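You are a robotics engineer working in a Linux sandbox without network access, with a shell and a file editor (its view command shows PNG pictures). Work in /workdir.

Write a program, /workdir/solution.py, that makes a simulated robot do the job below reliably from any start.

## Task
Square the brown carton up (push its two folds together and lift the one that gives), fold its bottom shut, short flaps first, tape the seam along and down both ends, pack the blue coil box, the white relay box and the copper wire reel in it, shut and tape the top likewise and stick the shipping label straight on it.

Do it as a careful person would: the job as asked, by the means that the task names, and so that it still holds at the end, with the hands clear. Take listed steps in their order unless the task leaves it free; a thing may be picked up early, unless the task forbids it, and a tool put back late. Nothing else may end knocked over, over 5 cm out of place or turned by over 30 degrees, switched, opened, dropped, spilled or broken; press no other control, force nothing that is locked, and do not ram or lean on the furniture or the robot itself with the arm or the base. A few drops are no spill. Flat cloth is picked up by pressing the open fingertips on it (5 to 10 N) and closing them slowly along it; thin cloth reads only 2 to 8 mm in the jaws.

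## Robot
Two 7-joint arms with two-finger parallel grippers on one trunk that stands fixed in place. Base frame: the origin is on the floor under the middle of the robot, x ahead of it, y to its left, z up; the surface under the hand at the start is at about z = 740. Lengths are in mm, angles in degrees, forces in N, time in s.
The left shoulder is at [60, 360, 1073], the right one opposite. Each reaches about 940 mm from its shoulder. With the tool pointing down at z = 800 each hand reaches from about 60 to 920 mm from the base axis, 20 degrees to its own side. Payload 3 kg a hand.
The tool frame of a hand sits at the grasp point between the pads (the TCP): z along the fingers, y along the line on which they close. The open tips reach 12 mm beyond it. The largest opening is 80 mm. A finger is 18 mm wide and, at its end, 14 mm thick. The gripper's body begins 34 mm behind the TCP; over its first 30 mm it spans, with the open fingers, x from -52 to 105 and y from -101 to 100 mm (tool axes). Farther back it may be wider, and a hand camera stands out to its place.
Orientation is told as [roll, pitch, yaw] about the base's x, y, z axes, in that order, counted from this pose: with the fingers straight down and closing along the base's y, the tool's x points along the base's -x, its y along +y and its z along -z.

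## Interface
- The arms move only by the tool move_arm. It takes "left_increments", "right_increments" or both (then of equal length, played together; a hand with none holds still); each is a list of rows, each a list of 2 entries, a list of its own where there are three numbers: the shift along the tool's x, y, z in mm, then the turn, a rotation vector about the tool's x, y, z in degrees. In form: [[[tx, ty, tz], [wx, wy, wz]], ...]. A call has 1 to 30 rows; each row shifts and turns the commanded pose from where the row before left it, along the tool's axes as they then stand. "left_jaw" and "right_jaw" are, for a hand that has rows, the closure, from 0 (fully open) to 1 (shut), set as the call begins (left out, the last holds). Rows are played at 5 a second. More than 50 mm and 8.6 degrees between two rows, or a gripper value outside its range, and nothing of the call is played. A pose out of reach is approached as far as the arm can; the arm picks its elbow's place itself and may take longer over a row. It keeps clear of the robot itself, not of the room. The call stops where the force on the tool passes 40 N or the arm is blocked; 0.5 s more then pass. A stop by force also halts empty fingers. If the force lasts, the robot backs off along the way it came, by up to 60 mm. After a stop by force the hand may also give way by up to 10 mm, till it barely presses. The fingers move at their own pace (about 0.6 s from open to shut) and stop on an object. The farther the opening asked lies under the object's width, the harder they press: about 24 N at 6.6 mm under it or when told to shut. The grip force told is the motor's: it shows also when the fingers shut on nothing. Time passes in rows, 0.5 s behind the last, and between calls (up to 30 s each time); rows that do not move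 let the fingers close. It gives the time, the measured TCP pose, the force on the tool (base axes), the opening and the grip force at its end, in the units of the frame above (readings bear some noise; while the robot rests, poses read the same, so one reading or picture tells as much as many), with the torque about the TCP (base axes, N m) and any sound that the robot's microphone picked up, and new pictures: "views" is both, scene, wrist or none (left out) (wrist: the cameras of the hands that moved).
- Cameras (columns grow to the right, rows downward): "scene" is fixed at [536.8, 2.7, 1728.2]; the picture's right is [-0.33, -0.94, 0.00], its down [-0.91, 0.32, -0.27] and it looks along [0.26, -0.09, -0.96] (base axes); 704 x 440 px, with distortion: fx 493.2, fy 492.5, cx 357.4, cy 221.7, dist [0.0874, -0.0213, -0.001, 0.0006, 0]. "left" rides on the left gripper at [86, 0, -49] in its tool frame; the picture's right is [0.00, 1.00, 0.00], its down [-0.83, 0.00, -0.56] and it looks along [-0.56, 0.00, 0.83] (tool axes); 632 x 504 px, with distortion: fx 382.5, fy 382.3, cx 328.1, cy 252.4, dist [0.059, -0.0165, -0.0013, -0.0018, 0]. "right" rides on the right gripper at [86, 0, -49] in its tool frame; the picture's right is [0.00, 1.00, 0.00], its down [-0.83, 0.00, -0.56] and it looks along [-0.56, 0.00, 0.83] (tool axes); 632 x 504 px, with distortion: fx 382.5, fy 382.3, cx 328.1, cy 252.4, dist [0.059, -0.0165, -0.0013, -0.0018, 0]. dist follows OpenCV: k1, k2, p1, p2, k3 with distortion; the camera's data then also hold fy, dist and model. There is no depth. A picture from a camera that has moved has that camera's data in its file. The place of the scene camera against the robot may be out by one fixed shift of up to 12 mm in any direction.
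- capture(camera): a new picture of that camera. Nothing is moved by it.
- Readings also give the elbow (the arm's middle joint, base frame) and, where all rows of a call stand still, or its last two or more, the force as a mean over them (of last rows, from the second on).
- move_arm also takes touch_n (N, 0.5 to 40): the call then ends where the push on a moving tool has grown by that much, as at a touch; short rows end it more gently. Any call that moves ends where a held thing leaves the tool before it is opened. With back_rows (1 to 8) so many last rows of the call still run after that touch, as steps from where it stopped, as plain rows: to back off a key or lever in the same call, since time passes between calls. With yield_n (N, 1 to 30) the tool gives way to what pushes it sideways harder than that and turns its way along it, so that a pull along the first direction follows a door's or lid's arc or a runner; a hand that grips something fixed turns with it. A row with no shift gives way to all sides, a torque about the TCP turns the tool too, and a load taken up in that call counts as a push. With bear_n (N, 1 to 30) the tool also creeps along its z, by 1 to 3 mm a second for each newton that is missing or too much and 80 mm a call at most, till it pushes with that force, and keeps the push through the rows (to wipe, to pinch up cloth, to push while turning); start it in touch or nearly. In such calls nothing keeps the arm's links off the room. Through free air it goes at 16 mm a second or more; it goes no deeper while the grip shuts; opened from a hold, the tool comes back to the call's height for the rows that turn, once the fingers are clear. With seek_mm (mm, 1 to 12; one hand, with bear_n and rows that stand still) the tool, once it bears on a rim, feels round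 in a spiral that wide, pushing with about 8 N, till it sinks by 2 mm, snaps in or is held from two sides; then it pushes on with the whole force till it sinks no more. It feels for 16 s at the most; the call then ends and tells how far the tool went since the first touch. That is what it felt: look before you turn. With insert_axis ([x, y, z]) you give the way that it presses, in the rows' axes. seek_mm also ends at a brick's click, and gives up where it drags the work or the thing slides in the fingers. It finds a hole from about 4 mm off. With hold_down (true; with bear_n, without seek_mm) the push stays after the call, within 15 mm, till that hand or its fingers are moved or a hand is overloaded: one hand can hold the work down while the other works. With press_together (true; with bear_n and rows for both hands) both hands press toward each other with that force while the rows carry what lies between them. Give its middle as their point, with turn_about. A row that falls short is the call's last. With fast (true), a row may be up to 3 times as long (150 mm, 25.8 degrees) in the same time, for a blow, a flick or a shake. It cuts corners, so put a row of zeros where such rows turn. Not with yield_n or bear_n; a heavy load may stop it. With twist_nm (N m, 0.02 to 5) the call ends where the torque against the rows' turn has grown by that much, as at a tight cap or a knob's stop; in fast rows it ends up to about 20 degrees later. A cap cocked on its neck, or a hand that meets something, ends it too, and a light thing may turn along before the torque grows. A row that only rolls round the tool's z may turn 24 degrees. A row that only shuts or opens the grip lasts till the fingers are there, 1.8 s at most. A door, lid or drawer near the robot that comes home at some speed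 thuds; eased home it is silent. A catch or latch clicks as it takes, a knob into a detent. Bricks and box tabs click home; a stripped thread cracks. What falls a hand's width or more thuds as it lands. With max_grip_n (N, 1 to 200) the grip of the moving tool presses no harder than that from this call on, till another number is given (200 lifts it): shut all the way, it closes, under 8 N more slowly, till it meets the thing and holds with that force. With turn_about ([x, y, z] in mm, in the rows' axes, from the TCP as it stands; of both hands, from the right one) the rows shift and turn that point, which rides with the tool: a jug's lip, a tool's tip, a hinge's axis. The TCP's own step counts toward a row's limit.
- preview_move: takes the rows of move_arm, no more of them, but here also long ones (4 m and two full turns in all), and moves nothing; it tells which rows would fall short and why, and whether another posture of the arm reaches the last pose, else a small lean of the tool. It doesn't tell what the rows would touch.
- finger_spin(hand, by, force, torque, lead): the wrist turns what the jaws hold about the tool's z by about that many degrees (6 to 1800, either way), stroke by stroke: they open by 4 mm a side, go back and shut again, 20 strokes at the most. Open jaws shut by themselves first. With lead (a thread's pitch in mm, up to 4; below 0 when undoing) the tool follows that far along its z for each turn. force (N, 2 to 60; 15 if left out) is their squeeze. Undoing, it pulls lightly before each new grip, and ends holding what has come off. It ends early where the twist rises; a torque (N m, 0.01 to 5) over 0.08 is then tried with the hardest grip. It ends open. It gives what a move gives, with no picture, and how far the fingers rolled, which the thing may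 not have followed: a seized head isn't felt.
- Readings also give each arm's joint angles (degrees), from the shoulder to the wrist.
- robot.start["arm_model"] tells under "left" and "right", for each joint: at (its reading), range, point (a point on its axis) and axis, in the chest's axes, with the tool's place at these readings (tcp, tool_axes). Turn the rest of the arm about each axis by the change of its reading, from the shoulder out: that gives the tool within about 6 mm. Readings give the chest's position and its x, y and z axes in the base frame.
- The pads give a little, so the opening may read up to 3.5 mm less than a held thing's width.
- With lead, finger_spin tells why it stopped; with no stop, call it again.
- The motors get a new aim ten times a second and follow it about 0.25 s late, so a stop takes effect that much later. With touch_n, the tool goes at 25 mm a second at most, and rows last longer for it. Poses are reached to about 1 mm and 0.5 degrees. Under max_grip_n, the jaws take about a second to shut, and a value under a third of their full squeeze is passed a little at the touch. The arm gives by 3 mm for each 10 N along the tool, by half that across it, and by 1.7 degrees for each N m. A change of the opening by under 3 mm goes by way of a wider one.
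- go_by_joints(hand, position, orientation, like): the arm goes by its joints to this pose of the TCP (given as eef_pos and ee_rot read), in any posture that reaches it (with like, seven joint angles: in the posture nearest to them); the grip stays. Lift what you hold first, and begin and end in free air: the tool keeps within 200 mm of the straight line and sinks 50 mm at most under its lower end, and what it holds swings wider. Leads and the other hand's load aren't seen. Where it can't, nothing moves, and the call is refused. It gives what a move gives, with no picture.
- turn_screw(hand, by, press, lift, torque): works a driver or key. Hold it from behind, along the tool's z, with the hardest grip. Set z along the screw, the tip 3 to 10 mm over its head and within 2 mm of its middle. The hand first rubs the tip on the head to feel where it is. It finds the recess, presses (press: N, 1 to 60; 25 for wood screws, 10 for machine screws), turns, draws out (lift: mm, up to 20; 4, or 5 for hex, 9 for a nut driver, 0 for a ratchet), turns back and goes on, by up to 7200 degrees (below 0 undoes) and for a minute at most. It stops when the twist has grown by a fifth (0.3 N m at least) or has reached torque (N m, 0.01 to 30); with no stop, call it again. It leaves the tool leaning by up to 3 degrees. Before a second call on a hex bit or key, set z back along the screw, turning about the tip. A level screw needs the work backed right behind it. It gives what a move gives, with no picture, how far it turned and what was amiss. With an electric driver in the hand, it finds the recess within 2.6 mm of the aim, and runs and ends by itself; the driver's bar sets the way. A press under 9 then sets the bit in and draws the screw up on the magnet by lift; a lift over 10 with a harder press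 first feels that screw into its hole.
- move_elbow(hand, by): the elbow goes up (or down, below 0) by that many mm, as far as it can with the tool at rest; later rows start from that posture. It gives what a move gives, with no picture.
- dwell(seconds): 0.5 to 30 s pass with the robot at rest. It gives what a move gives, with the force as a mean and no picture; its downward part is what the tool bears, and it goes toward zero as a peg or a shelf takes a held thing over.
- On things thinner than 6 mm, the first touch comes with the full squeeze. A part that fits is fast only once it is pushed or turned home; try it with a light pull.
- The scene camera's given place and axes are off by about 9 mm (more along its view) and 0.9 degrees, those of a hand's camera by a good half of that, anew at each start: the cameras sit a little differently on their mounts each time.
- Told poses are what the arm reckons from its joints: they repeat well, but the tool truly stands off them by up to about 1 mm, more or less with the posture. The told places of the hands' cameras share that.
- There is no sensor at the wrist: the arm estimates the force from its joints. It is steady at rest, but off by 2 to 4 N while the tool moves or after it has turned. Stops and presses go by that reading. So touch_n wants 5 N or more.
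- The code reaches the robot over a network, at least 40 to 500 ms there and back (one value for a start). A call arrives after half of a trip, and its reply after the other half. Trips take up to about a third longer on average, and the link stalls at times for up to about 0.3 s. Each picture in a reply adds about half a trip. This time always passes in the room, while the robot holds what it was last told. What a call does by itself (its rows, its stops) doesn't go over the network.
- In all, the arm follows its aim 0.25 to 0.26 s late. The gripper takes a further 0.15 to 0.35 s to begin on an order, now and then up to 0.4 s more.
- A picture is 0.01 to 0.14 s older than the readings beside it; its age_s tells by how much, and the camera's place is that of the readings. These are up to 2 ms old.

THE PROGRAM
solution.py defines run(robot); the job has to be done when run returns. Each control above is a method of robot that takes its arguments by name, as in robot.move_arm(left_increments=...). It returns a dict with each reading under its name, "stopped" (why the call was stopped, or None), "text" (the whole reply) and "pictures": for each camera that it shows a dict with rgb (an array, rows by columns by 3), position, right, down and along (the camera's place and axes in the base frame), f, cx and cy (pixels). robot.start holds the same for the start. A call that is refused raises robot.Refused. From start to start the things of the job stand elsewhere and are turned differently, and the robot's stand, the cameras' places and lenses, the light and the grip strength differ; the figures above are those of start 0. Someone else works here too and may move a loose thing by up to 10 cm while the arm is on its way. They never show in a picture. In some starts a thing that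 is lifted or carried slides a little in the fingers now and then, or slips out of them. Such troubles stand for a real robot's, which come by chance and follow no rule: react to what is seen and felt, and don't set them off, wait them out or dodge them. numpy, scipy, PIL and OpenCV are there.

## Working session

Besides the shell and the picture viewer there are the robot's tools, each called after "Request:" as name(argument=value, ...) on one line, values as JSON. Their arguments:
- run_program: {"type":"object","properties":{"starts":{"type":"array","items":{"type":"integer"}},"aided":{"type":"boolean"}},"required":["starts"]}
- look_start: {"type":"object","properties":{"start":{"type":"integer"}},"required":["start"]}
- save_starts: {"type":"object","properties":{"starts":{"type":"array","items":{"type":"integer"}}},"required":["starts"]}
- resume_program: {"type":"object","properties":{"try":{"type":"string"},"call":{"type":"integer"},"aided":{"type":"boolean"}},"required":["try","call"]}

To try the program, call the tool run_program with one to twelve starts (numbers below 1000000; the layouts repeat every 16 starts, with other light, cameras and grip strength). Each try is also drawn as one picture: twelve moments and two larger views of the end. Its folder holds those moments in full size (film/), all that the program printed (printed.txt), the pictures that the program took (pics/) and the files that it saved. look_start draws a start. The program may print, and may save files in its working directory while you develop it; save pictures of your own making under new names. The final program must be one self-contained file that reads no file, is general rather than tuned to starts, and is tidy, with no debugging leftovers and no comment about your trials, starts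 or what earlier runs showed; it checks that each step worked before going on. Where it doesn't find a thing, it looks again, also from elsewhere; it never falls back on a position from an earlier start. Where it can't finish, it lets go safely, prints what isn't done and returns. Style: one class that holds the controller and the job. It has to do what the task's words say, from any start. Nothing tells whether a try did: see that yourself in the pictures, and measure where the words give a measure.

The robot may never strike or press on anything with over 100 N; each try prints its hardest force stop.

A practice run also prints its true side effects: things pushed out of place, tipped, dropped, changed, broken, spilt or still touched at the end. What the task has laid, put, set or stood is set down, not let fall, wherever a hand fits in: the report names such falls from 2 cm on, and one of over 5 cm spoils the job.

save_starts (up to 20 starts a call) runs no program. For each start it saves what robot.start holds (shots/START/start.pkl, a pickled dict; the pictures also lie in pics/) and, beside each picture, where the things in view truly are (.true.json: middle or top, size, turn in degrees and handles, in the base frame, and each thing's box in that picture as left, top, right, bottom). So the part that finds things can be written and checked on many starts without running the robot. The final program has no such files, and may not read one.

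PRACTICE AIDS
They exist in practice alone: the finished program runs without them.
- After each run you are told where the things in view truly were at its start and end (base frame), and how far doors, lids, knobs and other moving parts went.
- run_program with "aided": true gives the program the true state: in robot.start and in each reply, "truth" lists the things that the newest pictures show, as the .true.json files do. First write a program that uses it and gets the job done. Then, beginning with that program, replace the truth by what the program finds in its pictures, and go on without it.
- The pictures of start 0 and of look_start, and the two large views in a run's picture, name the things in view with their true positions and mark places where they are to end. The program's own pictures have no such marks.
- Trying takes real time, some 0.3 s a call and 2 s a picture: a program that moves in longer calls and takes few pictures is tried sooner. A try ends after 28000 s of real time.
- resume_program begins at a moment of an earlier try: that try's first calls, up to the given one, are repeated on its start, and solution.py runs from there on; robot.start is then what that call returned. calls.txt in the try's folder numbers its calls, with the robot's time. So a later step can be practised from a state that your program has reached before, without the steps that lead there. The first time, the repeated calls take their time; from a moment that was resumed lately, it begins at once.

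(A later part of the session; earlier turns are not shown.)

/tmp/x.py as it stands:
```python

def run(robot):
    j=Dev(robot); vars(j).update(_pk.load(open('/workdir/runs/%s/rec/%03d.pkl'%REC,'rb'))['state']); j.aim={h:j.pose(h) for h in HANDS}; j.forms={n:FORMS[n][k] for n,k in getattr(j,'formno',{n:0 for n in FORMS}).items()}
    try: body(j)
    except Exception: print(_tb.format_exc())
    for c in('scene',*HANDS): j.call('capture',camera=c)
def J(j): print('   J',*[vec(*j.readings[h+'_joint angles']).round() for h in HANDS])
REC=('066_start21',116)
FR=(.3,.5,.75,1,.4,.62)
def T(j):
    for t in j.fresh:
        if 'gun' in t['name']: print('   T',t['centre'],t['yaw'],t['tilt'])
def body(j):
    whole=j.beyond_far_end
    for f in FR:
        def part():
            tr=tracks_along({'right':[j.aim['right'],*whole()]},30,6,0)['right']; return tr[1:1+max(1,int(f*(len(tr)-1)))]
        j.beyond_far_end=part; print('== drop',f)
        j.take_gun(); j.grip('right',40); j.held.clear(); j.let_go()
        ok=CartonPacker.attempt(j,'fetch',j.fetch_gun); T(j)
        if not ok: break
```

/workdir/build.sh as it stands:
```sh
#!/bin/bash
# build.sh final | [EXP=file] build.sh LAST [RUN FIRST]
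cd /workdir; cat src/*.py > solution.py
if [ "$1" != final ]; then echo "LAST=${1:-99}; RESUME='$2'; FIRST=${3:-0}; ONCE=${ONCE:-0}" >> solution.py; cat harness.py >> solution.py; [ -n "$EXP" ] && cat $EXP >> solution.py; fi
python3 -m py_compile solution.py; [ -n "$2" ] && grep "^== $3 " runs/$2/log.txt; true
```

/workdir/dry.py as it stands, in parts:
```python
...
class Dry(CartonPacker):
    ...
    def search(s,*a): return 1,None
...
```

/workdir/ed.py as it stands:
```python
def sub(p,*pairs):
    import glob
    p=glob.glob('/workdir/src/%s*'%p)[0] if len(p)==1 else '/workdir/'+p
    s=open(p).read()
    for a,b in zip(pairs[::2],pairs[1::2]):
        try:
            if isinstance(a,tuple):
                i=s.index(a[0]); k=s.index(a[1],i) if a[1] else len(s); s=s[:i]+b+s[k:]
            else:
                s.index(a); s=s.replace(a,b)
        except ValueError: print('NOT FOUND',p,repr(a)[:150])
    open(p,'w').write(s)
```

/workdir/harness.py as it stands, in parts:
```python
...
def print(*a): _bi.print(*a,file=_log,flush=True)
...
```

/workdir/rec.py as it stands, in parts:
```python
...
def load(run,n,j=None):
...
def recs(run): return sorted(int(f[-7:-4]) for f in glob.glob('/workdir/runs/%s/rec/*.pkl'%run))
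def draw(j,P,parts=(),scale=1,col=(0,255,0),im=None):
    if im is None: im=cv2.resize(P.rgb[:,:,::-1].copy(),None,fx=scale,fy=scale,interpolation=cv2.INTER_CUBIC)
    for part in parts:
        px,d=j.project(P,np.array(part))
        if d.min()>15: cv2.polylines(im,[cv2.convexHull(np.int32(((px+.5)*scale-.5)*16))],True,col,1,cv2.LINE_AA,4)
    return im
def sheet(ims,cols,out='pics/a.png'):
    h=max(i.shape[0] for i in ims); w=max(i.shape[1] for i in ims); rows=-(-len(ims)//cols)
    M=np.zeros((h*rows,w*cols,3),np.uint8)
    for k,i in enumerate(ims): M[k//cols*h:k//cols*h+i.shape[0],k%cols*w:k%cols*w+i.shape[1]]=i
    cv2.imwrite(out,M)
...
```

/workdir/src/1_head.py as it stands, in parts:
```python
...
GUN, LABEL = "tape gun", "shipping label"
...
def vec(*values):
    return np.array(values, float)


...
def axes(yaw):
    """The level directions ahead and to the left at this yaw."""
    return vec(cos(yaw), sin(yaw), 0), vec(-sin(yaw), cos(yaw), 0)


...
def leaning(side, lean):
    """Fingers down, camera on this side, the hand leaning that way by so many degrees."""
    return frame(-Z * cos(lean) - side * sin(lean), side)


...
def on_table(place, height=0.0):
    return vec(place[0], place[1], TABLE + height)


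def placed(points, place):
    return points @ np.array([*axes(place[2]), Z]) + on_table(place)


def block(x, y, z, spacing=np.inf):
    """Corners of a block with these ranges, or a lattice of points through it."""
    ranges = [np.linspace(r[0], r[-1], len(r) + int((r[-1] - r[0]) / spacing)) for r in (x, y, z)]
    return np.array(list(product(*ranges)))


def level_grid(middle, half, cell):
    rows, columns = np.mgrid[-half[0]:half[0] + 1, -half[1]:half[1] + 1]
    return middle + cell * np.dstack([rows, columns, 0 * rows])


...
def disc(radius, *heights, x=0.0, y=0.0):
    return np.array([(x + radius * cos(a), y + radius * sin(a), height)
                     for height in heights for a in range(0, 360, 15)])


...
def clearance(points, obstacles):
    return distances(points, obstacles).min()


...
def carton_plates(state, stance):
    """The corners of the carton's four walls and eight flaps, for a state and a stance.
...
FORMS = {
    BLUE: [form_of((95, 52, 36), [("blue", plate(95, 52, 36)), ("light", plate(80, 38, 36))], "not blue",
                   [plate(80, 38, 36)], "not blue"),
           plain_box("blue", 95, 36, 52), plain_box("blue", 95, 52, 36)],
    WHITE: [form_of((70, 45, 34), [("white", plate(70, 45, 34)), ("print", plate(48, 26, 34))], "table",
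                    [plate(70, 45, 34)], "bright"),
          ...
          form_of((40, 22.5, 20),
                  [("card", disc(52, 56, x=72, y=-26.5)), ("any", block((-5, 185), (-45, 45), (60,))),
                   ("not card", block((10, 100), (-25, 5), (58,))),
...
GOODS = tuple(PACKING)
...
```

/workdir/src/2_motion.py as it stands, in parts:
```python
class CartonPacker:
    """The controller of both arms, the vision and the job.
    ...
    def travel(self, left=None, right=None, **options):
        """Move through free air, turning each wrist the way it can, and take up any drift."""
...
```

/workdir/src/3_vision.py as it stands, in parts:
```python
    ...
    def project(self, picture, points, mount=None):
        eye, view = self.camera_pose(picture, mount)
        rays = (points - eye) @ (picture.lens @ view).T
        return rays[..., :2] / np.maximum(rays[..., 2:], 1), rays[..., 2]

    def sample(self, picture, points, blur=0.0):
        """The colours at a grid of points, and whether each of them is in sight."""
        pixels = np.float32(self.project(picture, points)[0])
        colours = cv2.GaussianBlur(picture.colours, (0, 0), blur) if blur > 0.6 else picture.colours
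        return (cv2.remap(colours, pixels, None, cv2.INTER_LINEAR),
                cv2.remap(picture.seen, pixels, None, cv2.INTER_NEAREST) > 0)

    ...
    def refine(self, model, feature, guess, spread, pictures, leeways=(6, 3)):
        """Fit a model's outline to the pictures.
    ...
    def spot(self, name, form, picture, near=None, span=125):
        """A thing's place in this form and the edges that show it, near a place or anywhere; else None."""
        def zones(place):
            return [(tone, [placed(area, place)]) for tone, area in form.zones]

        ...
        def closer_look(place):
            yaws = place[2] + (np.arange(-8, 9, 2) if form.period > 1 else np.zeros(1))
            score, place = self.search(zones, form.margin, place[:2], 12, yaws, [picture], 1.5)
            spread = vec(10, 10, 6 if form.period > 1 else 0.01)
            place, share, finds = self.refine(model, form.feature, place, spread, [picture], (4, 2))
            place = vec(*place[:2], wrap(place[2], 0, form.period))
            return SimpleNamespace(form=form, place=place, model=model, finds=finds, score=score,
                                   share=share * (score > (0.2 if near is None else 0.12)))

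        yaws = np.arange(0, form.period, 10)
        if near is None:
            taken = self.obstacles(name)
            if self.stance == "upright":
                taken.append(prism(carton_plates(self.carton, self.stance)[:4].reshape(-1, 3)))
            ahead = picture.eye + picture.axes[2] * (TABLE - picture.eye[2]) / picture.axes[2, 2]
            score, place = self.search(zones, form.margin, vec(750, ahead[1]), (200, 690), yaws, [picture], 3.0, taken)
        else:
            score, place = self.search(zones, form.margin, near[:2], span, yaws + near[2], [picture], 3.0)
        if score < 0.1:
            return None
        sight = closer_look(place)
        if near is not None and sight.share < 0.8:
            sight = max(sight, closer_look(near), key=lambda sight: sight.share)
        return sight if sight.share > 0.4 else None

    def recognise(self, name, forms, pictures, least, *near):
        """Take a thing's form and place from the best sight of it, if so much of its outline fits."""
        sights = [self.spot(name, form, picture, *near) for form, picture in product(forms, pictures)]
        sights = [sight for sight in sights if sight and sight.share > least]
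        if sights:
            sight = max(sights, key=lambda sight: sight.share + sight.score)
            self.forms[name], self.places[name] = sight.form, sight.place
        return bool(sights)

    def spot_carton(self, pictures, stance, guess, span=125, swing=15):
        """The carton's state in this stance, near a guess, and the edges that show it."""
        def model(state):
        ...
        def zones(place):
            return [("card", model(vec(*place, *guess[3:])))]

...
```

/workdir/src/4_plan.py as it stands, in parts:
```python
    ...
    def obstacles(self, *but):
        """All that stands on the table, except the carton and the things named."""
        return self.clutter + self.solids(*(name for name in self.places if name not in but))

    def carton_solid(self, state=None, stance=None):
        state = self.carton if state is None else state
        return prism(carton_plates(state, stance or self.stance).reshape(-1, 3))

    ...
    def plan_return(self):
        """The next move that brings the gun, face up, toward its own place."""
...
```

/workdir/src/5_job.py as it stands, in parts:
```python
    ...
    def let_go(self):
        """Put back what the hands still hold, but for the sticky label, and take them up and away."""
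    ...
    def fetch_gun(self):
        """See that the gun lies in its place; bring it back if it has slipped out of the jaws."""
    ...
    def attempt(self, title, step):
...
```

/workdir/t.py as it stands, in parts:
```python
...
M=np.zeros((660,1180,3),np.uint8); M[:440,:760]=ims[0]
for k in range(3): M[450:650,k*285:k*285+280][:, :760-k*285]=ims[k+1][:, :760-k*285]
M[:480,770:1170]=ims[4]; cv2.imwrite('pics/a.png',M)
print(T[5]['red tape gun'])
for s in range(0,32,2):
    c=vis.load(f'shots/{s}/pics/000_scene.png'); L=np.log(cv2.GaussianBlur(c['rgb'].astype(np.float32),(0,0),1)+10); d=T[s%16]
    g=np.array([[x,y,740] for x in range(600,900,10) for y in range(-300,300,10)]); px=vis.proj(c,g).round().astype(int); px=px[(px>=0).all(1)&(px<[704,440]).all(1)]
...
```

View /workdir/pics/a.png

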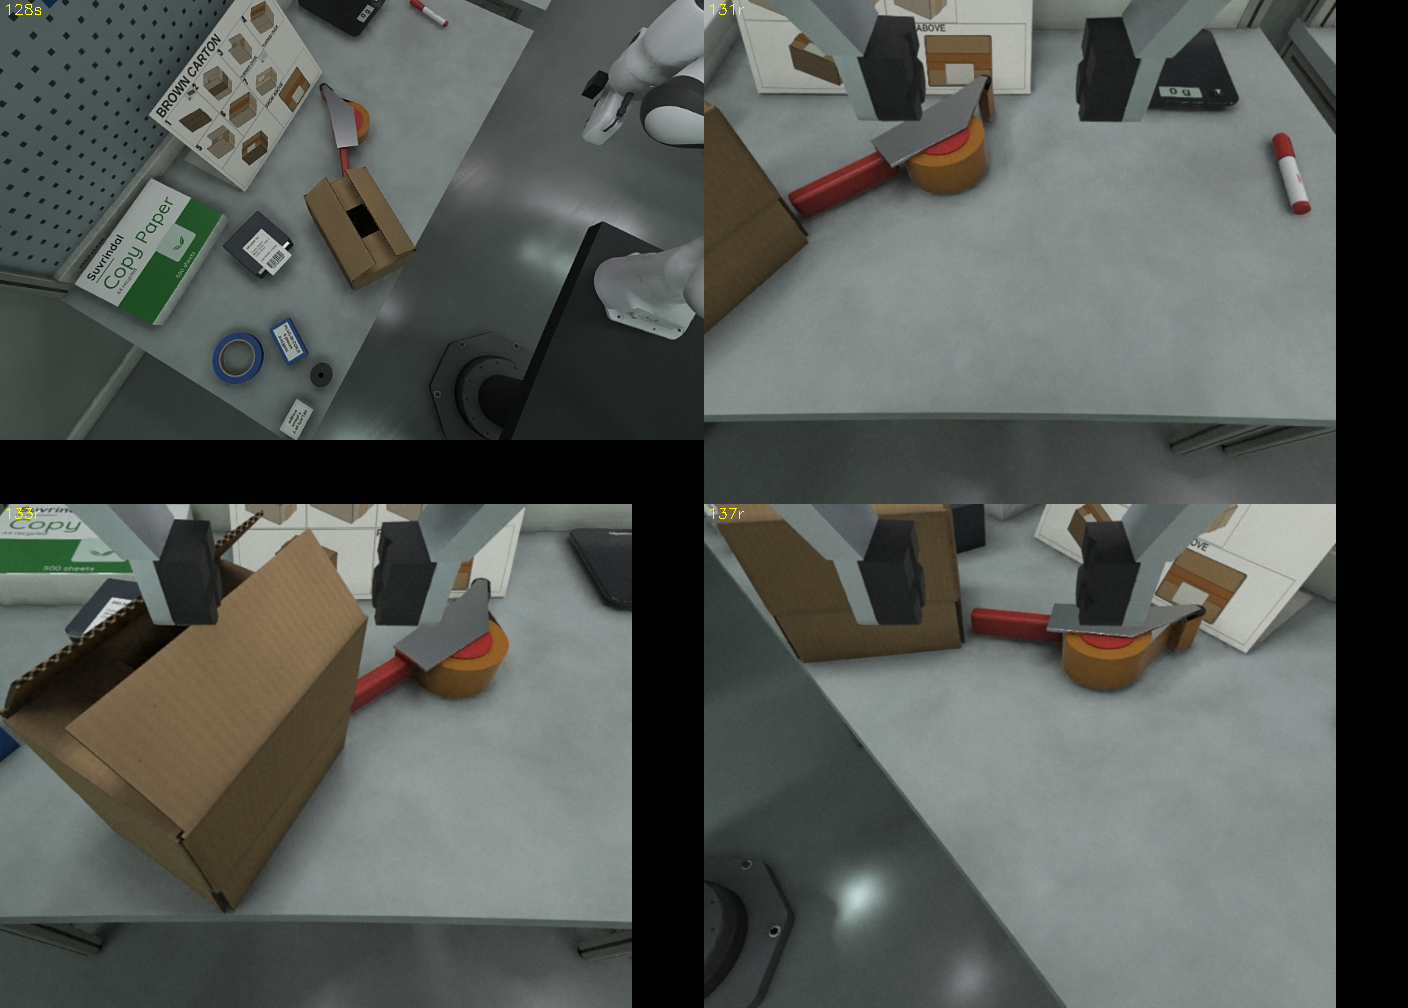

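```bash
cd /workdir; cat > /tmp/e.py <<'E'
from ed import sub
sub('3',
('        yaws = np.arange(0, form.period, 10)','    def recognise'),'''        yaws = np.arange(0, form.period, 10)
        if near is None:
            taken = self.obstacles(name)
            picture = self.without_carton(picture)
            tiles = [tile for tile in product((650, 850), range(-760, 400, 230))
                     if self.sample(picture, level_grid(on_table(tile), (2, 2), 50))[1].any()]
            peaks = [self.search(zones, form.margin, vec(*tile), (102, 117), yaws, [picture], 3.0, taken)
                     for tile in tiles]
        else:
            peaks = [self.search(zones, form.margin, near[:2], span, yaws + near[2], [picture], 3.0)]
        peaks.sort(key=lambda peak: -peak[0])
        sights = [closer_look(place) for score, place in peaks[:2] if score > 0.1]
        if near is not None and sights and sights[0].share < 0.8:
            sights.append(closer_look(near))
        return max((sight for sight in sights if sight.share > 0.4), default=None,
                   key=lambda sight: sight.share + sight.score * (near is None))

    def without_carton(self, picture):
        """The picture with the standing carton marked as unseen."""
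        picture = SimpleNamespace(**{**vars(picture), "seen": picture.seen.copy()})
        for part in carton_plates(self.carton, self.stance) if self.stance != "lying" else ():
            pixels, depth = self.project(picture, part)
            if depth.min() > 15:
                cv2.fillConvexPoly(picture.seen, cv2.convexHull(np.int32(pixels)), 0)
        return picture

''')
sub('1','''[("card", disc(52, 56, x=72, y=-26.5)), ("any", block((-5, 185), (-45, 45), (60,))),''','''[("card", disc(50, 10, 56, x=72, y=-26.5)), ("any", block((-5, 185), (-45, 30), (60,))),''')
E
./py /tmp/e.py; cat > t2.py <<'E'
from rec import *
for run,ns in (('066_start30',(132,135,137,141)),('066_start33',(117,120,122,126)),('066_start39',(245,248,250,254)),('074_start21',(128,131,133,137))):
  for n in ns:
    j=load(run,n); P=list(j.pictures.values())[0]; t=time.time()
    print(run,n,P.camera,*[r and (r.place,'%.2f %.2f'%(r.score,r.share)) for r in [j.spot(GUN,f,P) for f in FORMS[GUN]]],'%.1f'%(time.time()-t))
E
./py t2.py
```

```text
066_start30 132 scene None (array([ 641.1, -539.4,   24.9]), '0.86 0.62') 13.2
066_start30 135 right None (array([ 648.6, -536.8,   25.2]), '0.83 0.70') 9.2
066_start30 137 right None None 8.7
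066_start30 141 right None (array([ 641.8, -540. ,   24.9]), '0.47 0.72') 13.6
066_start33 117 scene None (array([ 915.9, -303.5,  -60.3]), '0.75 0.76') 15.0
066_start33 120 right None None 8.7
066_start33 122 right None None 8.7
066_start33 126 right None None 12.4
066_start39 245 scene None (array([ 696.6, -633.1,   56.6]), '0.85 0.81') 16.3
066_start39 248 right None (array([ 697.4, -631.2,   58.4]), '0.73 0.76') 10.0
066_start39 250 right None None 11.0
066_start39 254 right None (array([ 700.9, -625.5,   57.7]), '0.85 0.89') 15.4
074_start21 128 scene None (array([ 845.2, -330.5,  -54.1]), '0.42 0.62') 15.6
074_start21 131 right None None 9.9
074_start21 133 right None (array([ 843.1, -327.7,  -55.7]), '0.73 0.62') 8.5
074_start21 137 right None None 13.2
```

```bash
cd /workdir; cat > t3.py <<'E'
from rec import *
f=FORMS[GUN][1]; ims=[]
for run,n,pl in (('074_start21',131,(843,-328,-55)),('074_start21',137,(843,-328,-55)),('066_start33',120,(914,-301,-61))):
    j=load(run,n); P=j.without_carton(j.pictures['right']); pl=vec(*pl)
    z=lambda place:[(tone,[placed(a,place)]) for tone,a in f.zones]
    print(j.search(z,f.margin,pl[:2],30,pl[2]+np.arange(-10,11,5),[P],3.),j.refine(lambda p:[placed(f.parts[0],p)],'red',pl,vec(10,10,6),[P],(4,2))[:2])
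    im=draw(j,P,[placed(a,pl) for a in f.parts],2); im=draw(j,P,[placed(a,pl) for _,a in f.zones],2,(255,0,255),im=im); c=j.project(P,on_table(pl,30)[None]+axes(pl[2])[0]*30)[0][0]*2
    im[cv2.resize(P.seen,None,fx=2,fy=2)==0]//=2
    ims.append(cv2.getRectSubPix(im,(520,400),tuple(map(float,c)))[::-1,::-1])
sheet(ims,3)
E
./py t3.py
```

```text
(0.700876772403717, array([ 837., -334.,  -45.])) (array([ 845.4, -329. ,  -55.3]), np.float64(0.8723404255319149))
(0.11378928273916245, array([ 813., -301.,  -65.])) (array([ 844.9, -328. ,  -55.9]), np.float64(0.75))
(0.0, array([ 884., -331.,  -71.])) (array([ 913.7, -300.3,  -63.4]), np.float64(0.8571428571428571))
```

View /workdir/pics/a.png

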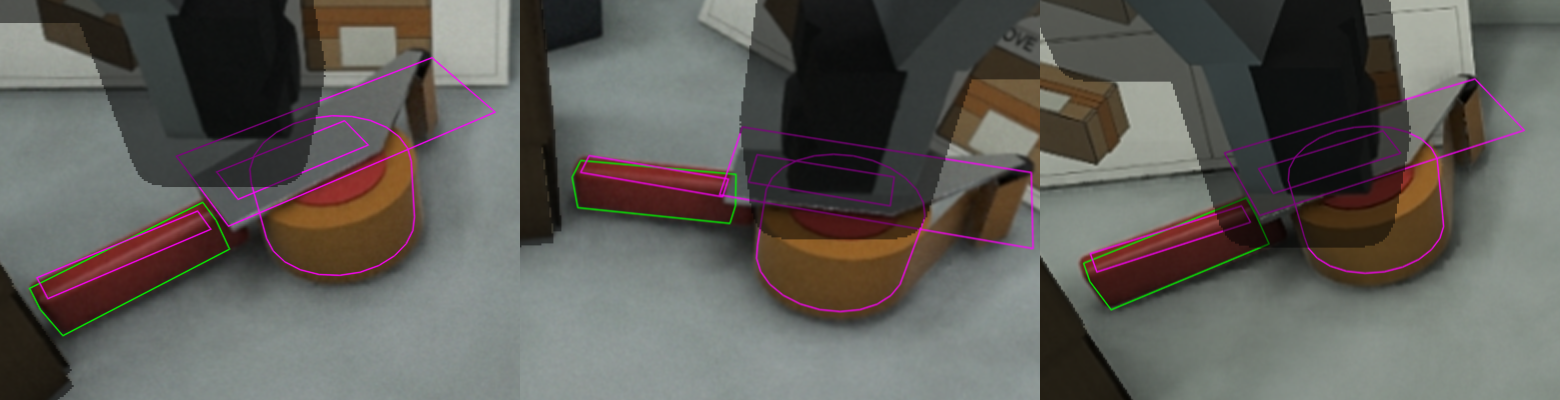

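```bash
cd /workdir; cat > /tmp/e.py <<'E'
from ed import sub
sub('3',
'''            score = np.prod((match + 0.01) / (sight + 0.03), axis=0) * (sight.min(axis=0) > 0.45) * free
''','''            match, sight = (layers[np.array(names) != "any"] for layers in (match, sight))
            score = np.prod((match + 0.01) / (sight + 0.03), axis=0) * (sight.min(axis=0) > 0.45) * free
''',
'''                for index, name in enumerate(names):
                    zone =''','''                for index, name in enumerate(names):
                    zone =''',
'''        best = (-1.0, None)
        for yaw in yaws:
''','''        best = (0.0, vec(*middle, yaws[0]))
        if any(sum((tones[tone] * seen).sum() for tones, seen in views) * cell ** 2 < 100
               for tone, _ in zones(best[1])):
            return best
        for yaw in yaws:
''',
'(102, 117), yaws, [picture], 3.0, taken)','(102, 117), yaws, [picture],\n                                 3.0 if name in GOODS else 4.0, taken)',
'''self.travel(**{hand: (vec(560, y, 1060), leaning(-axes(heading)[0], 0))}, views="wrist")''',
'''self.travel(**{hand: (vec(570, y, 1080), leaning(-axes(heading)[0], 6))}, jaws={hand: 80},
                            views="wrist")''')
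sub('1','''                   ("not card", block((10, 100), (-25, 5), (58,))),
                   ("red", block((-110, -8), (-10, 10), (32,)))], "not red",''','''                   ("red", block((-110, -8), (-9, 9), (10, 30)))], "not red",''')
E
./py /tmp/e.py; ./py t2.py
```

```text
066_start30 132 scene None (array([ 641.4, -540.9,   24. ]), '0.81 0.77') 5.2
066_start30 135 right None (array([ 648.4, -536.8,   25.5]), '0.81 0.72') 5.5
066_start30 137 right None None 4.2
066_start30 141 right None (array([ 643.9, -539. ,   24.9]), '0.51 0.72') 4.9
066_start33 117 scene None (array([ 916.7, -303.5,  -59.9]), '0.73 0.76') 7.7
066_start33 120 right None (array([ 913.8, -300.2,  -63.2]), '0.76 0.86') 6.8
066_start33 122 right None None 4.4
066_start33 126 right None (array([ 909.7, -300.6,  -65.7]), '0.41 0.82') 5.9
066_start39 245 scene None (array([ 697.3, -633.4,   56.1]), '0.80 0.81') 5.8
066_start39 248 right None (array([ 698.9, -628.9,   58.7]), '0.82 0.86') 5.2
066_start39 250 right None None 0.1
066_start39 254 right None (array([ 700.9, -625.5,   57.7]), '0.84 0.89') 4.4
074_start21 128 scene None (array([ 845.2, -330.3,  -54. ]), '0.48 0.62') 6.2
074_start21 131 right None (array([ 845.4, -328.9,  -55.2]), '0.80 0.87') 6.2
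074_start21 133 right None (array([ 847.7, -333.3,  -55.6]), '0.79 0.63') 5.2
074_start21 137 right None (array([ 845.3, -327.5,  -55.3]), '0.83 0.76') 5.2
```

```bash
cd /workdir; python3 - <<'E'
s=open('/tmp/x.py').read()
s=s.replace("        ok=CartonPacker.attempt(j,'fetch',j.fetch_gun); T(j)\n","""        for k in range(3):
            try: j.fetch_gun(); ok=1; break
            except RuntimeError as e: print('FAILED',e); j.let_go(); ok=0
        T(j)
""")
open('/tmp/x.py','w').write(s)
E
EXP=/tmp/x.py ./build.sh 10; cat > gl <<'E'
#!/bin/sh
grep -v "inhand\|^   F\|File\|~~\|take_gun\|let_go\|None err None\|find>park\|pick\|>rise\|>grip\|find [lr]\|gun . right\|set_down\|fetch_gun r\|>park" runs/$1/log.txt | cut -c1-130 | sed 's/body>//;s/fetch_gun>//;s/err None//'
E
chmod +x gl
```

```text
(no output)
```

Request:
resume_program(try="066_start21", call=116, aided=true)

```text
start 21: the program ran to its end; ended at 625 s after 70 calls; force stops 0; side effects: none; picture: runs/075_start21/film.png
truly, at the start (base frame, mm): brown carton middle [799.0, -300.0, 742.0], turned -95.0 degrees; blue coil box middle [705.0, -53.0, 758.0], turned -149.0 degrees; brown carton inside top [755.0, -296.0, 818.0], turned -95.0 degrees; white relay box middle [641.0, 225.0, 757.0], turned 54.0 degrees; copper wire reel middle [701.0, 53.0, 760.0], turned -165.0 degrees; shipping label middle [854.0, 15.0, 815.0], turned -101.0 degrees; brown carton front bottom flap middle [711.0, -292.0, 742.0], turned to 0.0 degrees (shut 90.0, open 0.0); brown carton back bottom flap middle [698.0, -442.0, 751.0], turned to 0.0 degrees (shut 90.0, open 0.0); brown carton left bottom flap middle [718.0, -258.0, 748.0], turned to 0.0 degrees (shut 90.0, open 0.0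); brown carton right bottom flap middle [699.0, -477.0, 744.0], turned to -0.0 degrees (shut 90.0, open 0.0); brown carton back wall middle [786.0, -450.0, 751.0], turned to 178.0 degrees (shut 90.0, open 0.0); brown carton left wall middle [803.0, -265.0, 748.0], turned to 2.0 degrees (shut 90.0, open 0.0); brown carton left top flap middle [887.0, -273.0, 748.0], turned to 0.0 degrees (shut 90.0, open 0.0); brown carton front top flap middle [888.0, -308.0, 742.0], turned to 0.0 degrees (shut 90.0, open 0.0); brown carton back top flap middle [875.0, -457.0, 751.0], turned to 0.0 degrees (shut 90.0, open 0.0); red tape gun middle [762.0, -648.0, 769.0], turned 12.0 degrees
truly, at the end (base frame, mm): brown carton middle [645.0, -195.0, 866.0], turned -30.0 degrees; blue coil box middle [705.0, 167.0, 758.0], turned 150.0 degrees; brown carton inside top [684.0, -129.0, 911.0], turned -30.0 degrees; white relay box middle [601.0, 295.0, 757.0], turned 90.0 degrees; copper wire reel middle [600.0, 191.0, 760.0], turned -165.0 degrees; shipping label middle [854.0, 15.0, 815.0], turned -101.0 degrees; brown carton right bottom flap middle [751.0, -167.0, 914.0], turned to 88.6 degrees (shut 90.0, open 0.0); brown carton right wall middle [783.0, -187.0, 866.0], turned to 87.5 degrees (shut 90.0, open 0.0); red tape gun middle [904.0, -390.0, 767.0], turned -124.0 degrees; brown carton front bottom flap middle [659.0, -172.0, 944.0], turned to 45.9 degrees (shut 90.0, open 0.0); brown carton right top flap middle [782.0, -187.0, 782.0], turned to 1.4 degrees (shut 90.0, open 0.0); brown carton back bottom flap middle [714.0, -90.0, 943.0], turned to 47.4 degrees (shut 90.0, open 0.0); brown carton front top flap middle [645.0, -195.0, 778.0], turned to 0.8 degrees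 (shut 90.0, open 0.0); brown carton left bottom flap middle [622.0, -95.0, 914.0], turned to 88.6 degrees (shut 90.0, open 0.0); brown carton back wall middle [728.0, -66.0, 866.0], turned to 92.5 degrees (shut 90.0, open 0.0); leaflet middle [1118.0, -306.0, 873.0], turned -89.0 degrees
truly, parts that move: brown carton front bottom flap turns from 90 (shut) to 0 (open) degrees: 0 at the start, 0 to 90.3 on the way, 45.9 at the end; brown carton back bottom flap turns from 90 (shut) to 0 (open) degrees: 0 at the start, 0 to 90.3 on the way, 47.4 at the end; brown carton left bottom flap turns from 90 (shut) to 0 (open) degrees: 0 at the start, 0 to 90 on the way, 88.6 at the end; brown carton right bottom flap turns from 90 (shut) to 0 (open) degrees: -0 at the start, -0 to 90 on the way, 88.6 at the end; brown carton back wall turns from 90 (shut) to 0 (open) degrees: 178 at the start, 92.4 to 178 on the way, 92.5 at the end; brown carton left wall turns from 90 (shut) to 0 (open) degrees: 2 at the start, 2 to 87.6 on the way, 87.5 at the end; brown carton left top flap turns from 90 (shut) to 0 (open) degrees: 0 at the start, 0 to 0 on the way, 0 at the end; brown carton front top flap turns from 90 (shut) to 0 (open) degrees: 0 at the start, 0 to 1.2 on the way, 0.8 at the end
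```

```bash
cd /workdir; ./gl 075_start21 | head -70
```

```text
== drop 0.3
      spot tape gun 1 scene [ 852.7 -312.6  -40.7] sc0.44 sh0.62  
135 435.7 nudge>drag r[ 834 -293  812] e1.2 F[ 0  0 -2] w3.6  
136 437.7 nudge>drag r[ 836 -291  794] e10.9 F[-6  0 16] w3.1  
137 440.2 nudge>drag r[ 824 -369  794] e11.6 F[ 1  4 16] w2.9  
138 442.1 nudge>drag r[ 820 -372  946] e2.3 F[ 0  0 -1] w3.6  
      spot tape gun 1 scene [ 839.1 -391.8  -45.8] sc0.74 sh0.75  
      spot tape gun 1 scene [ 839.  -391.7  -45.8] sc0.74 sh0.75  
155 519.6 turn_face_up r[ 680 -684 1077] e2.3 F[ 1 -1 -5] w22.1 T0.03 el1312  
156 525.5 turn_face_up r[ 788 -661 1067] e2.8 F[  0  -5 -14] w22.1 T0.07 el1307  
157 532.4 turn_face_up r[ 639 -691  769] e1.5 F[ 1  0 -6] w22.1 T0.27 el1231  
      spot tape gun 0 scene [ 736.4 -668.5   10.7] sc0.72 sh0.88  
== drop 0.5
      spot tape gun 1 scene [ 940.2 -372.2 -123.1] sc0.86 sh0.78  
FAILED the gun can't be gripped where it lies
      spot tape gun 1 scene [ 940.2 -372.2 -123.1] sc0.87 sh0.78  
FAILED the gun can't be gripped where it lies
      spot tape gun 1 scene [ 940.3 -372.2 -123.1] sc0.87 sh0.78  
FAILED the gun can't be gripped where it lies
   T [904.0, -390.0, 767.0] -124.0 176
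```

```bash
cd /workdir; cat > /tmp/e.py <<'E'
from ed import sub
sub('1','presses=[(0, 42), (-90, 28)]','presses=[(0, 0, 42), (74, 26, 56), (-90, 0, 28)]',
'presses=[(-25, 35), (-60, 32), (-95, 29)]','presses=[(60, -18, 60), (-30, 0, 36), (-90, 0, 30)]',
'presses or [(0, size[2])]','presses or [(0, 0, size[2])]','`presses` are spots (ahead, up) to slide it by','`presses` are spots on it to slide it by')
sub('4','placed(vec(press[0], 0, press[1]), place)','placed(vec(*press), place)',
'(40, 60, 80, 110, 150)','(40, 60, 80, 110, 150, 200, 260)')
E
./py /tmp/e.py; cat > t2.py <<'E'
from rec import *
j=load('075_start21',recs('075_start21')[-4]); j.forms[GUN]=FORMS[GUN][1]
rng=np.random.default_rng(0); bad=0
for k in range(40):
    f=FORMS[GUN][k%2]; j.forms[GUN]=f
    while True:
        p=vec(rng.uniform(640,950),rng.uniform(-700,-250),rng.uniform(-180,180)) if k!=1 else vec(940,-372,-123)
        pts=placed(f.footprint,p)
        if clearance(pts,j.obstacles(GUN)+[j.carton_solid()])>3 and pts[:,0].max()<1030: break
    j.places[GUN]=p; o=[]; t=time.time()
    try:
        for i in range(4):
            a,*q=j.plan_return(); o.append(a.__name__[:4]+'%d'%np.linalg.norm(q[0][:2]-j.places[GUN][:2])); j.places[GUN]=q[0]
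            if a.__name__=='turn_face_up': j.forms[GUN]=FORMS[GUN][0]
            if a.__name__!='nudge' and abs(q[0]-j.gun_home).max()<1: break
        else: o.append('LOOP')
    except RuntimeError: o.append('FAIL')
    print(k%2,p.round(),*o,'%.0fs'%(time.time()-t),end=' | ' if k%2==0 else '\n')
E
./py t2.py
```

```text
0 [ 837. -579. -165.] nudg40 shif161 shif0 0s | 1 [ 940. -372. -123.] nudg200 turn231 0s
0 [ 645. -334.  149.] shif350 0s | 1 [ 828. -372.   16.] turn313 0s
0 [ 906. -685.   83.] nudg149 shif98 0s | 1 [ 694. -312.   15.] turn363 0s
0 [ 733. -510. -170.] shif162 shif0 0s | 1 [ 831. -527.  179.] turn171 shif0 0s
0 [ 853. -525. -131.] nudg40 shif214 shif0 0s | 1 [ 864. -464.  -68.] turn242 0s
0 [ 751. -443.  -64.] shif229 0s | 1 [ 824. -548.  -39.] turn150 0s
0 [ 714. -306. -159.] nudg40 shif277 shif50 0s | 1 [ 744. -632.  -18.] turn39 0s
0 [ 887. -596. -161.] nudg80 shif125 shif0 0s | 1 [ 765. -611. -147.] nudg40 turn102 0s
0 [ 820. -566.   62.] shif133 0s | 1 [ 673. -417.  154.] turn263 0s
0 [ 772. -421.  178.] shif253 0s | 1 [ 794. -462.  103.] turn217 0s
0 [ 895. -484.  -96.] nudg60 shif230 0s | 1 [ 889. -284.  -84.] nudg109 turn307 0s
0 [ 807. -501.  155.] shif184 0s | 1 [ 649. -376. -174.] turn309 0s
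0 [ 875. -469.  154.] shif204 shif50 0s | 1 [ 747. -506.  168.] turn165 0s
0 [ 814. -584.  -93.] shif115 0s | 1 [ 915. -598. -135.] nudg199 turn142 0s
0 [ 729. -436.   19.] shif235 0s | 1 [ 891. -448.  -76.] turn270 0s
0 [ 824. -318. -128.] nudg39 shif396 shif0 0s | 1 [ 895. -513.  119.] nudg59 turn225 shif0 0s
0 [ 643. -536. -152.] shif166 shif0 0s | 1 [ 842. -577.   73.] nudg40 turn165 0s
0 [ 658. -529.  -25.] shif164 0s | 1 [ 736. -579.  131.] turn93 0s
0 [ 937. -283.   89.] nudg149 shif303 0s | 1 [ 907. -589. -129.] nudg200 turn212 0s
0 [ 848. -378. -120.] shif312 shif0 0s | 1 [ 763. -290.   22.] turn382 0s
```

```bash
cd /workdir && ls && wc -l src/*.py && cat build.sh && cat /tmp/x.py | tail -60
```

```text
__pycache__
arms.py
build.sh
ctest.py
dev.py
dry.py
ed.py
exp1.py
exp2.py
exp3.py
exp4.py
expbase.py
gl
gtest.py
guns.json
harness.py
kin.py
last.sh
layouts.py
lg
m.sh
mont.py
mtest.py
ov
pall.sh
pdraw.py
pics
ptest.py
py
rec.py
rtest.py
runs
shots
show.py
solution.py
src
start0
t.py
t2.py
t3.py
tails.py
tools_sheet.py
ttest.py
vis.py
vtest.py
   436 src/1_head.py
   148 src/2_motion.py
   465 src/3_vision.py
   224 src/4_plan.py
   665 src/5_job.py
     4 src/9_tail.py
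  1942 total
#!/bin/bash
# build.sh final | [EXP=file] build.sh LAST [RUN FIRST]
cd /workdir; cat src/*.py > solution.py
if [ "$1" != final ]; then echo "LAST=${1:-99}; RESUME='$2'; FIRST=${3:-0}; ONCE=${ONCE:-0}" >> solution.py; cat harness.py >> solution.py; [ -n "$EXP" ] && cat $EXP >> solution.py; fi
python3 -m py_compile solution.py; [ -n "$2" ] && grep "^== $3 " runs/$2/log.txt; true

def run(robot):
    j=Dev(robot); vars(j).update(_pk.load(open('/workdir/runs/%s/rec/%03d.pkl'%REC,'rb'))['state']); j.aim={h:j.pose(h) for h in HANDS}; j.forms={n:FORMS[n][k] for n,k in getattr(j,'formno',{n:0 for n in FORMS}).items()}
    try: body(j)
    except Exception: print(_tb.format_exc())
    for c in('scene',*HANDS): j.call('capture',camera=c)
def J(j): print('   J',*[vec(*j.readings[h+'_joint angles']).round() for h in HANDS])
REC=('066_start21',116)
FR=(.3,.5,.75,1,.4,.62)
def T(j):
    for t in j.fresh:
        if 'gun' in t['name']: print('   T',t['centre'],t['yaw'],t['tilt'])
def body(j):
    whole=j.beyond_far_end
    for f in FR:
        def part():
            tr=tracks_along({'right':[j.aim['right'],*whole()]},30,6,0)['right']; return tr[1:1+max(1,int(f*(len(tr)-1)))]
        j.beyond_far_end=part; print('== drop',f)
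        j.take_gun(); j.grip('right',40); j.held.clear(); j.let_go()
        for k in range(3):
            try: j.fetch_gun(); ok=1; break
            except RuntimeError as e: print('FAILED',e); j.let_go(); ok=0
        T(j)
        if not ok: break
```

```bash
cd /workdir && EXP=/tmp/x.py ./build.sh 10 && cat gl && cat harness.py
```

```text
#!/bin/sh
grep -v "inhand\|^   F\|File\|~~\|take_gun\|let_go\|None err None\|find>park\|pick\|>rise\|>grip\|find [lr]\|gun . right\|set_down\|fetch_gun r\|>park" runs/$1/log.txt | cut -c1-130 | sed 's/body>//;s/fetch_gun>//;s/err None//'


# ======== development harness ========
import sys as _sys, os as _os, pickle as _pk, time as _tm, builtins as _bi, traceback as _tb
np.set_printoptions(precision=1,suppress=True,linewidth=250)
_log=open('log.txt','w')
def print(*a): _bi.print(*a,file=_log,flush=True)
_TN={GUN:'red tape gun'}
class Dev(CartonPacker):
    truth={}; n=0; fresh=[]
    def call(s,control,**k):
        t=_tm.process_time(); r=super().call(control,**k); s.n+=1
        for x in r.get('truth') or []: s.truth[x['name']]=x
        s.fresh=r.get('truth') or s.fresh
        if r.get('pictures'):
            _os.makedirs('rec',exist_ok=True)
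            _pk.dump(dict(readings={a:b for a,b in s.readings.items() if a not in('pictures',)},truth=s.fresh,state=s.dump(),
                pictures={c:{**p,'rgb':cv2.imencode('.png',np.uint8(p['rgb'])[:,:,::-1])[1]} for c,p in r['pictures'].items()}),open('rec/%03d.pkl'%s.n,'wb'))
        return r
    def dump(s): return {**{a:b for a,b in vars(s).items() if a not in('robot','pictures','readings','forms') and not callable(b)},'formno':{n:[g is f for g in FORMS[n]].index(True) for n,f in s.forms.items()}}
    def where(s): return '>'.join(f.name for f in _tb.extract_stack()[:-2] if f.filename.endswith('solution.py') and f.name not in('run','attempt','<lambda>','<module>','move','travel','spot_carton','find_carton','refine','search','carton_now'))
    def move(s,left=None,right=None,**k):
        try: return super().move(left,right,**k)
        finally:
            o=''
            for h,p in(('left',left),('right',right)):
                if p is None: continue
                g=p if isinstance(p,tuple) else p[-1]; P,R=s.pose(h); q=np.array(s.readings[h+'_joint angles'])
                lim=np.minimum(q-[-164,-99,-164,6,-164,-33,-209],[164,99,164,174,164,179,119]-q)
                o+=' %s%s e%.1f F%s w%.1f'%(h[0],P.round().astype(int),np.linalg.norm(P-g[0]),s.force(h).round().astype(int),s.opening(h))+(' LIM%d=%d'%(lim.argmin()+1,q[lim.argmin()]) if lim.min()<8 else '')
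                if h=='right' and 'right' in s.held: o+=' T%.2f el%d'%(vec(*s.readings['right_wrist_torque'])@R[:,2],s.readings['right_elbow'][2])
            print('%3d %5.1f %s%s %s %s%s'%(s.n,s.readings['time_s'],s.where(),o,s.heard[:60],'PIC' if k.get('views') else '',' STOP '+s.readings['stopped'][:100] if s.readings['stopped'] else ''))
            if k.get('views') and s.held: s.inhand()
    def inhand(s):
        for h,t in s.held.items():
            for x in s.fresh:
                if x['name']==_TN.get(t.name,t.name): P,R=s.pose(h); print('      !inhand',t.name,R.T@(vec(*x['centre'])-P),R.T@(vec(*x['handles'][0])-P) if x.get('handles') else '')
    def true_place(s,n):
        t=next((x for x in s.fresh if x['name']==_TN.get(n,n)),None)
        if not t: return None
        if n==GUN: return vec(*(vec(*t['handles'][0])+57*axes(t['yaw'])[0])[:2],t['yaw']) if 'handles' in t else None
        return vec(*t['centre'][:2],t['yaw']+90*(n==LABEL))
    def spot(s,n,f,p,near=None,span=125):
        r=super().spot(n,f,p,near,span)
        if 'calibrate' not in s.where():
            t=s.true_place(n); e=None
            if r and t is not None: e=r.place-t; e[2]=wrap(e[2],0,f.period)
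            print('      spot',n,[g is f for g in FORMS[n]].index(True),p.camera,r and '%s sc%.2f sh%.2f'%(r.place,r.score,r.share),'err',e, '' if r else t)
        return r
    def spot_carton(s,pics,stance,guess,span=125,swing=15):
        r=super().spot_carton(pics,stance,guess,span,swing)
        if 'calibrate' not in s.where():
            T={x['name'][13:]:x for x in s.fresh if x['name'].startswith('brown carton')}; e=''
            if '' in T:
                c=vec(*T['']['centre'])
                if stance=='lying': e=r.place[:3]-vec(*c[:2],T['']['yaw']+90)
                else:
                    f=carton_plates(r.place,stance)[[1,3]].mean(1); d=f-c; d=d[np.linalg.norm(d,axis=1).argmin()]
                    e=vec(*d,wrap(r.place[2]-T['']['yaw'],0,90))
            print('      carton',stance,''.join(p.camera[0] for p in pics),r.place.round().astype(int),'sc%.2f sh%.2f'%(r.score,r.share),'err',e,' '.join(''.join(w[0] for w in n.split())+'=%d'%t['now'] for n,t in sorted(T.items()) if 'now' in t and ('wall' not in n or n=='left wall')))
        return r
    def calibrate(s,pics):
        super().calibrate(pics); print('      mounts',s.mounts)
    def tape_cover(s,*a):
        r=super().tape_cover(*a); print('      !tape %.2f'%r); return r
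    def refine(s,m,f,*a):
        r=super().refine(m,f,*a)
        if len(a[0])!=8 and s.where().split('>')[-1] in('gun_seat','labelled'): print('      !fit',r[0],'%.2f'%r[1])
        return r
    def search(s,*a):
        r=super().search(*a)
        if s.where().split('>')[-1] in('pack','labelled') and a[1]=='any': print('      !search %.2f'%r[0],r[1])
        return r
    def choose_site(s):
        r=super().choose_site(); p,sp=s.opening_room(r); print('      site',r,'room %.0f spare %.0f'%(clearance(p,s.obstacles(*GOODS)),sp),'table',s.table,'clutter',len(s.clutter)); return r
    def attempt(s,title,step):
        titles=[t for t,_ in s.steps()]; k=titles.index(title) if title in titles else -1
        if 0<=k<FIRST: return True
        if k>LAST: return False
        print('== %d %s call %d t %.1f cpu %.0f'%(k,title,s.n,s.readings['time_s'],_tm.process_time()))
        _pk.dump(s.dump(),open('cp%d.pkl'%k,'wb'))
        if not(ONCE and k>=3): return super().attempt(title,step)
        for i in range(ONCE):
            try: step(); return True
            except RuntimeError as e:
                print('FAILED',title,e)
                keep=s.pictures; s.pictures={}
                for c in('scene',*HANDS): s.call('capture',camera=c)
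                s.pictures=keep
                if i==ONCE-1: raise SystemExit
                s.let_go()
def run(robot):
    j=Dev(robot)
    if RESUME: vars(j).update(_pk.load(open('/workdir/runs/%s/cp%d.pkl'%(RESUME,FIRST),'rb')))
    try: j.run()
    except Exception: print(_tb.format_exc()); raise
```

Request:
resume_program(try="066_start21", call=116, aided=true)

```text
start 21: the program ran to its end; ended at 589 s after 68 calls; force stops 1, the hardest at 47 N; side effects: none; picture: runs/076_start21/film.png
truly, at the start (base frame, mm): brown carton middle [799.0, -300.0, 742.0], turned -95.0 degrees; blue coil box middle [705.0, -53.0, 758.0], turned -149.0 degrees; brown carton inside top [755.0, -296.0, 818.0], turned -95.0 degrees; white relay box middle [641.0, 225.0, 757.0], turned 54.0 degrees; copper wire reel middle [701.0, 53.0, 760.0], turned -165.0 degrees; shipping label middle [854.0, 15.0, 815.0], turned -101.0 degrees; brown carton front bottom flap middle [711.0, -292.0, 742.0], turned to 0.0 degrees (shut 90.0, open 0.0); brown carton back bottom flap middle [698.0, -442.0, 751.0], turned to 0.0 degrees (shut 90.0, open 0.0); brown carton left bottom flap middle [718.0, -258.0, 748.0], turned to 0.0 degrees (shut 90.0, open 0.0); brown carton right bottom flap middle [699.0, -477.0, 744.0], turned to -0.0 degrees (shut 90.0, open 0.0); brown carton back wall middle [786.0, -450.0, 751.0], turned to 178.0 degrees (shut 90.0, open 0.0); brown carton left wall middle [803.0, -265.0, 748.0], turned to 2.0 degrees (shut 90.0, open 0.0); brown carton left top flap middle [887.0, -273.0, 748.0], turned to 0.0 degrees (shut 90.0, open 0.0); brown carton front top flap middle [888.0, -308.0, 742.0], turned to 0.0 degrees (shut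 90.0, open 0.0); brown carton back top flap middle [875.0, -457.0, 751.0], turned to 0.0 degrees (shut 90.0, open 0.0); red tape gun middle [762.0, -648.0, 769.0], turned 12.0 degrees
truly, at the end (base frame, mm): brown carton middle [644.0, -197.0, 866.0], turned -31.0 degrees; blue coil box middle [705.0, 167.0, 758.0], turned 150.0 degrees; brown carton inside top [684.0, -131.0, 911.0], turned -31.0 degrees; white relay box middle [601.0, 295.0, 757.0], turned 90.0 degrees; copper wire reel middle [600.0, 191.0, 760.0], turned -165.0 degrees; shipping label middle [854.0, 15.0, 815.0], turned -101.0 degrees; brown carton right wall middle [782.0, -190.0, 866.0], turned to 87.5 degrees (shut 90.0, open 0.0); brown carton right bottom flap middle [750.0, -169.0, 914.0], turned to 88.6 degrees (shut 90.0, open 0.0); brown carton front bottom flap middle [658.0, -173.0, 944.0], turned to 45.9 degrees (shut 90.0, open 0.0); red tape gun middle [814.0, -352.0, 767.0], turned -104.0 degrees; brown carton right top flap middle [782.0, -190.0, 782.0], turned to -0.0 degrees (shut 90.0, open 0.0); brown carton back bottom flap middle [714.0, -92.0, 943.0], turned to 47.6 degrees (shut 90.0, open 0.0); leaflet middle [1070.0, -305.0, 873.0], turned -99.0 degrees; brown carton back wall middle [729.0, -68.0, 866.0], turned to 92.5 degrees (shut 90.0, open 0.0); brown carton front top flap middle [645.0, -196.0, 778.0], turned to 1.0 degrees (shut 90.0, open 0.0); brown carton left bottom flap middle [623.0, -96.0, 914.0], turned to 88.6 degrees (shut 90.0, open 0.0)
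truly, parts that move: brown carton front bottom flap turns from 90 (shut) to 0 (open) degrees: 0 at the start, 0 to 90.3 on the way, 45.9 at the end; brown carton back bottom flap turns from 90 (shut) to 0 (open) degrees: 0 at the start, 0 to 90.3 on the way, 47.6 at the end; brown carton left bottom flap turns from 90 (shut) to 0 (open) degrees: 0 at the start, 0 to 90 on the way, 88.6 at the end; brown carton right bottom flap turns from 90 (shut) to 0 (open) degrees: -0 at the start, -0 to 90 on the way, 88.6 at the end; brown carton back wall turns from 90 (shut) to 0 (open) degrees: 178 at the start, 92.5 to 178 on the way, 92.5 at the end; brown carton left wall turns from 90 (shut) to 0 (open) degrees: 2 at the start, 2 to 87.5 on the way, 87.5 at the end; brown carton left top flap turns from 90 (shut) to 0 (open) degrees: 0 at the start, 0 to 0 on the way, 0 at the end; brown carton front top flap turns from 90 (shut) to 0 (open) degrees: 0 at the start, 0 to 1.2 on the way, 1 at the end
```

```bash
cd /workdir && ./gl 076_start21 | tail -70
```

```text
== drop 0.3
      spot tape gun 0 scene [ 674.9 -486.1  -39. ] sc0.84 sh0.90 err [0.7 1.8 0. ] 
      spot tape gun 0 scene [ 730.8 -670.7   10.6] sc0.71 sh0.90  
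      spot tape gun 1 scene [ 725.7 -652.9   32.1] sc0.55 sh0.43  
== drop 0.5
      spot tape gun 1 scene [ 860.1 -381.8 -103.4] sc0.80 sh0.78  
155 488.1 nudge>drag r[ 829 -429  836] e1.5 F[-1  3  0] w3.6  
156 490.1 nudge>drag r[ 829 -429  811] e3.4 F[1 1 5] w3.8  
157 492.0 nudge>drag r[ 792 -416  811] e2.8 F[3 2 5] w3.8  
158 494.1 nudge>drag r[ 791 -415  973] e0.9 F[1 2 2] w3.6  
      spot tape gun 1 scene [ 826.8 -365.8 -102.1] sc0.73 sh0.78  
      spot tape gun 1 scene [ 826.8 -365.8 -102.1] sc0.73 sh0.78  
FAILED the fingers met something above the tape gun
      spot tape gun 1 scene [ 830.1 -360.8 -102.1] sc0.75 sh0.78  
FAILED the fingers met something above the tape gun
      spot tape gun 1 scene [ 831.6 -357.4 -102.2] sc0.72 sh0.78  
FAILED the fingers met something above the tape gun
   T [814.0, -352.0, 767.0] -104.0 176
```

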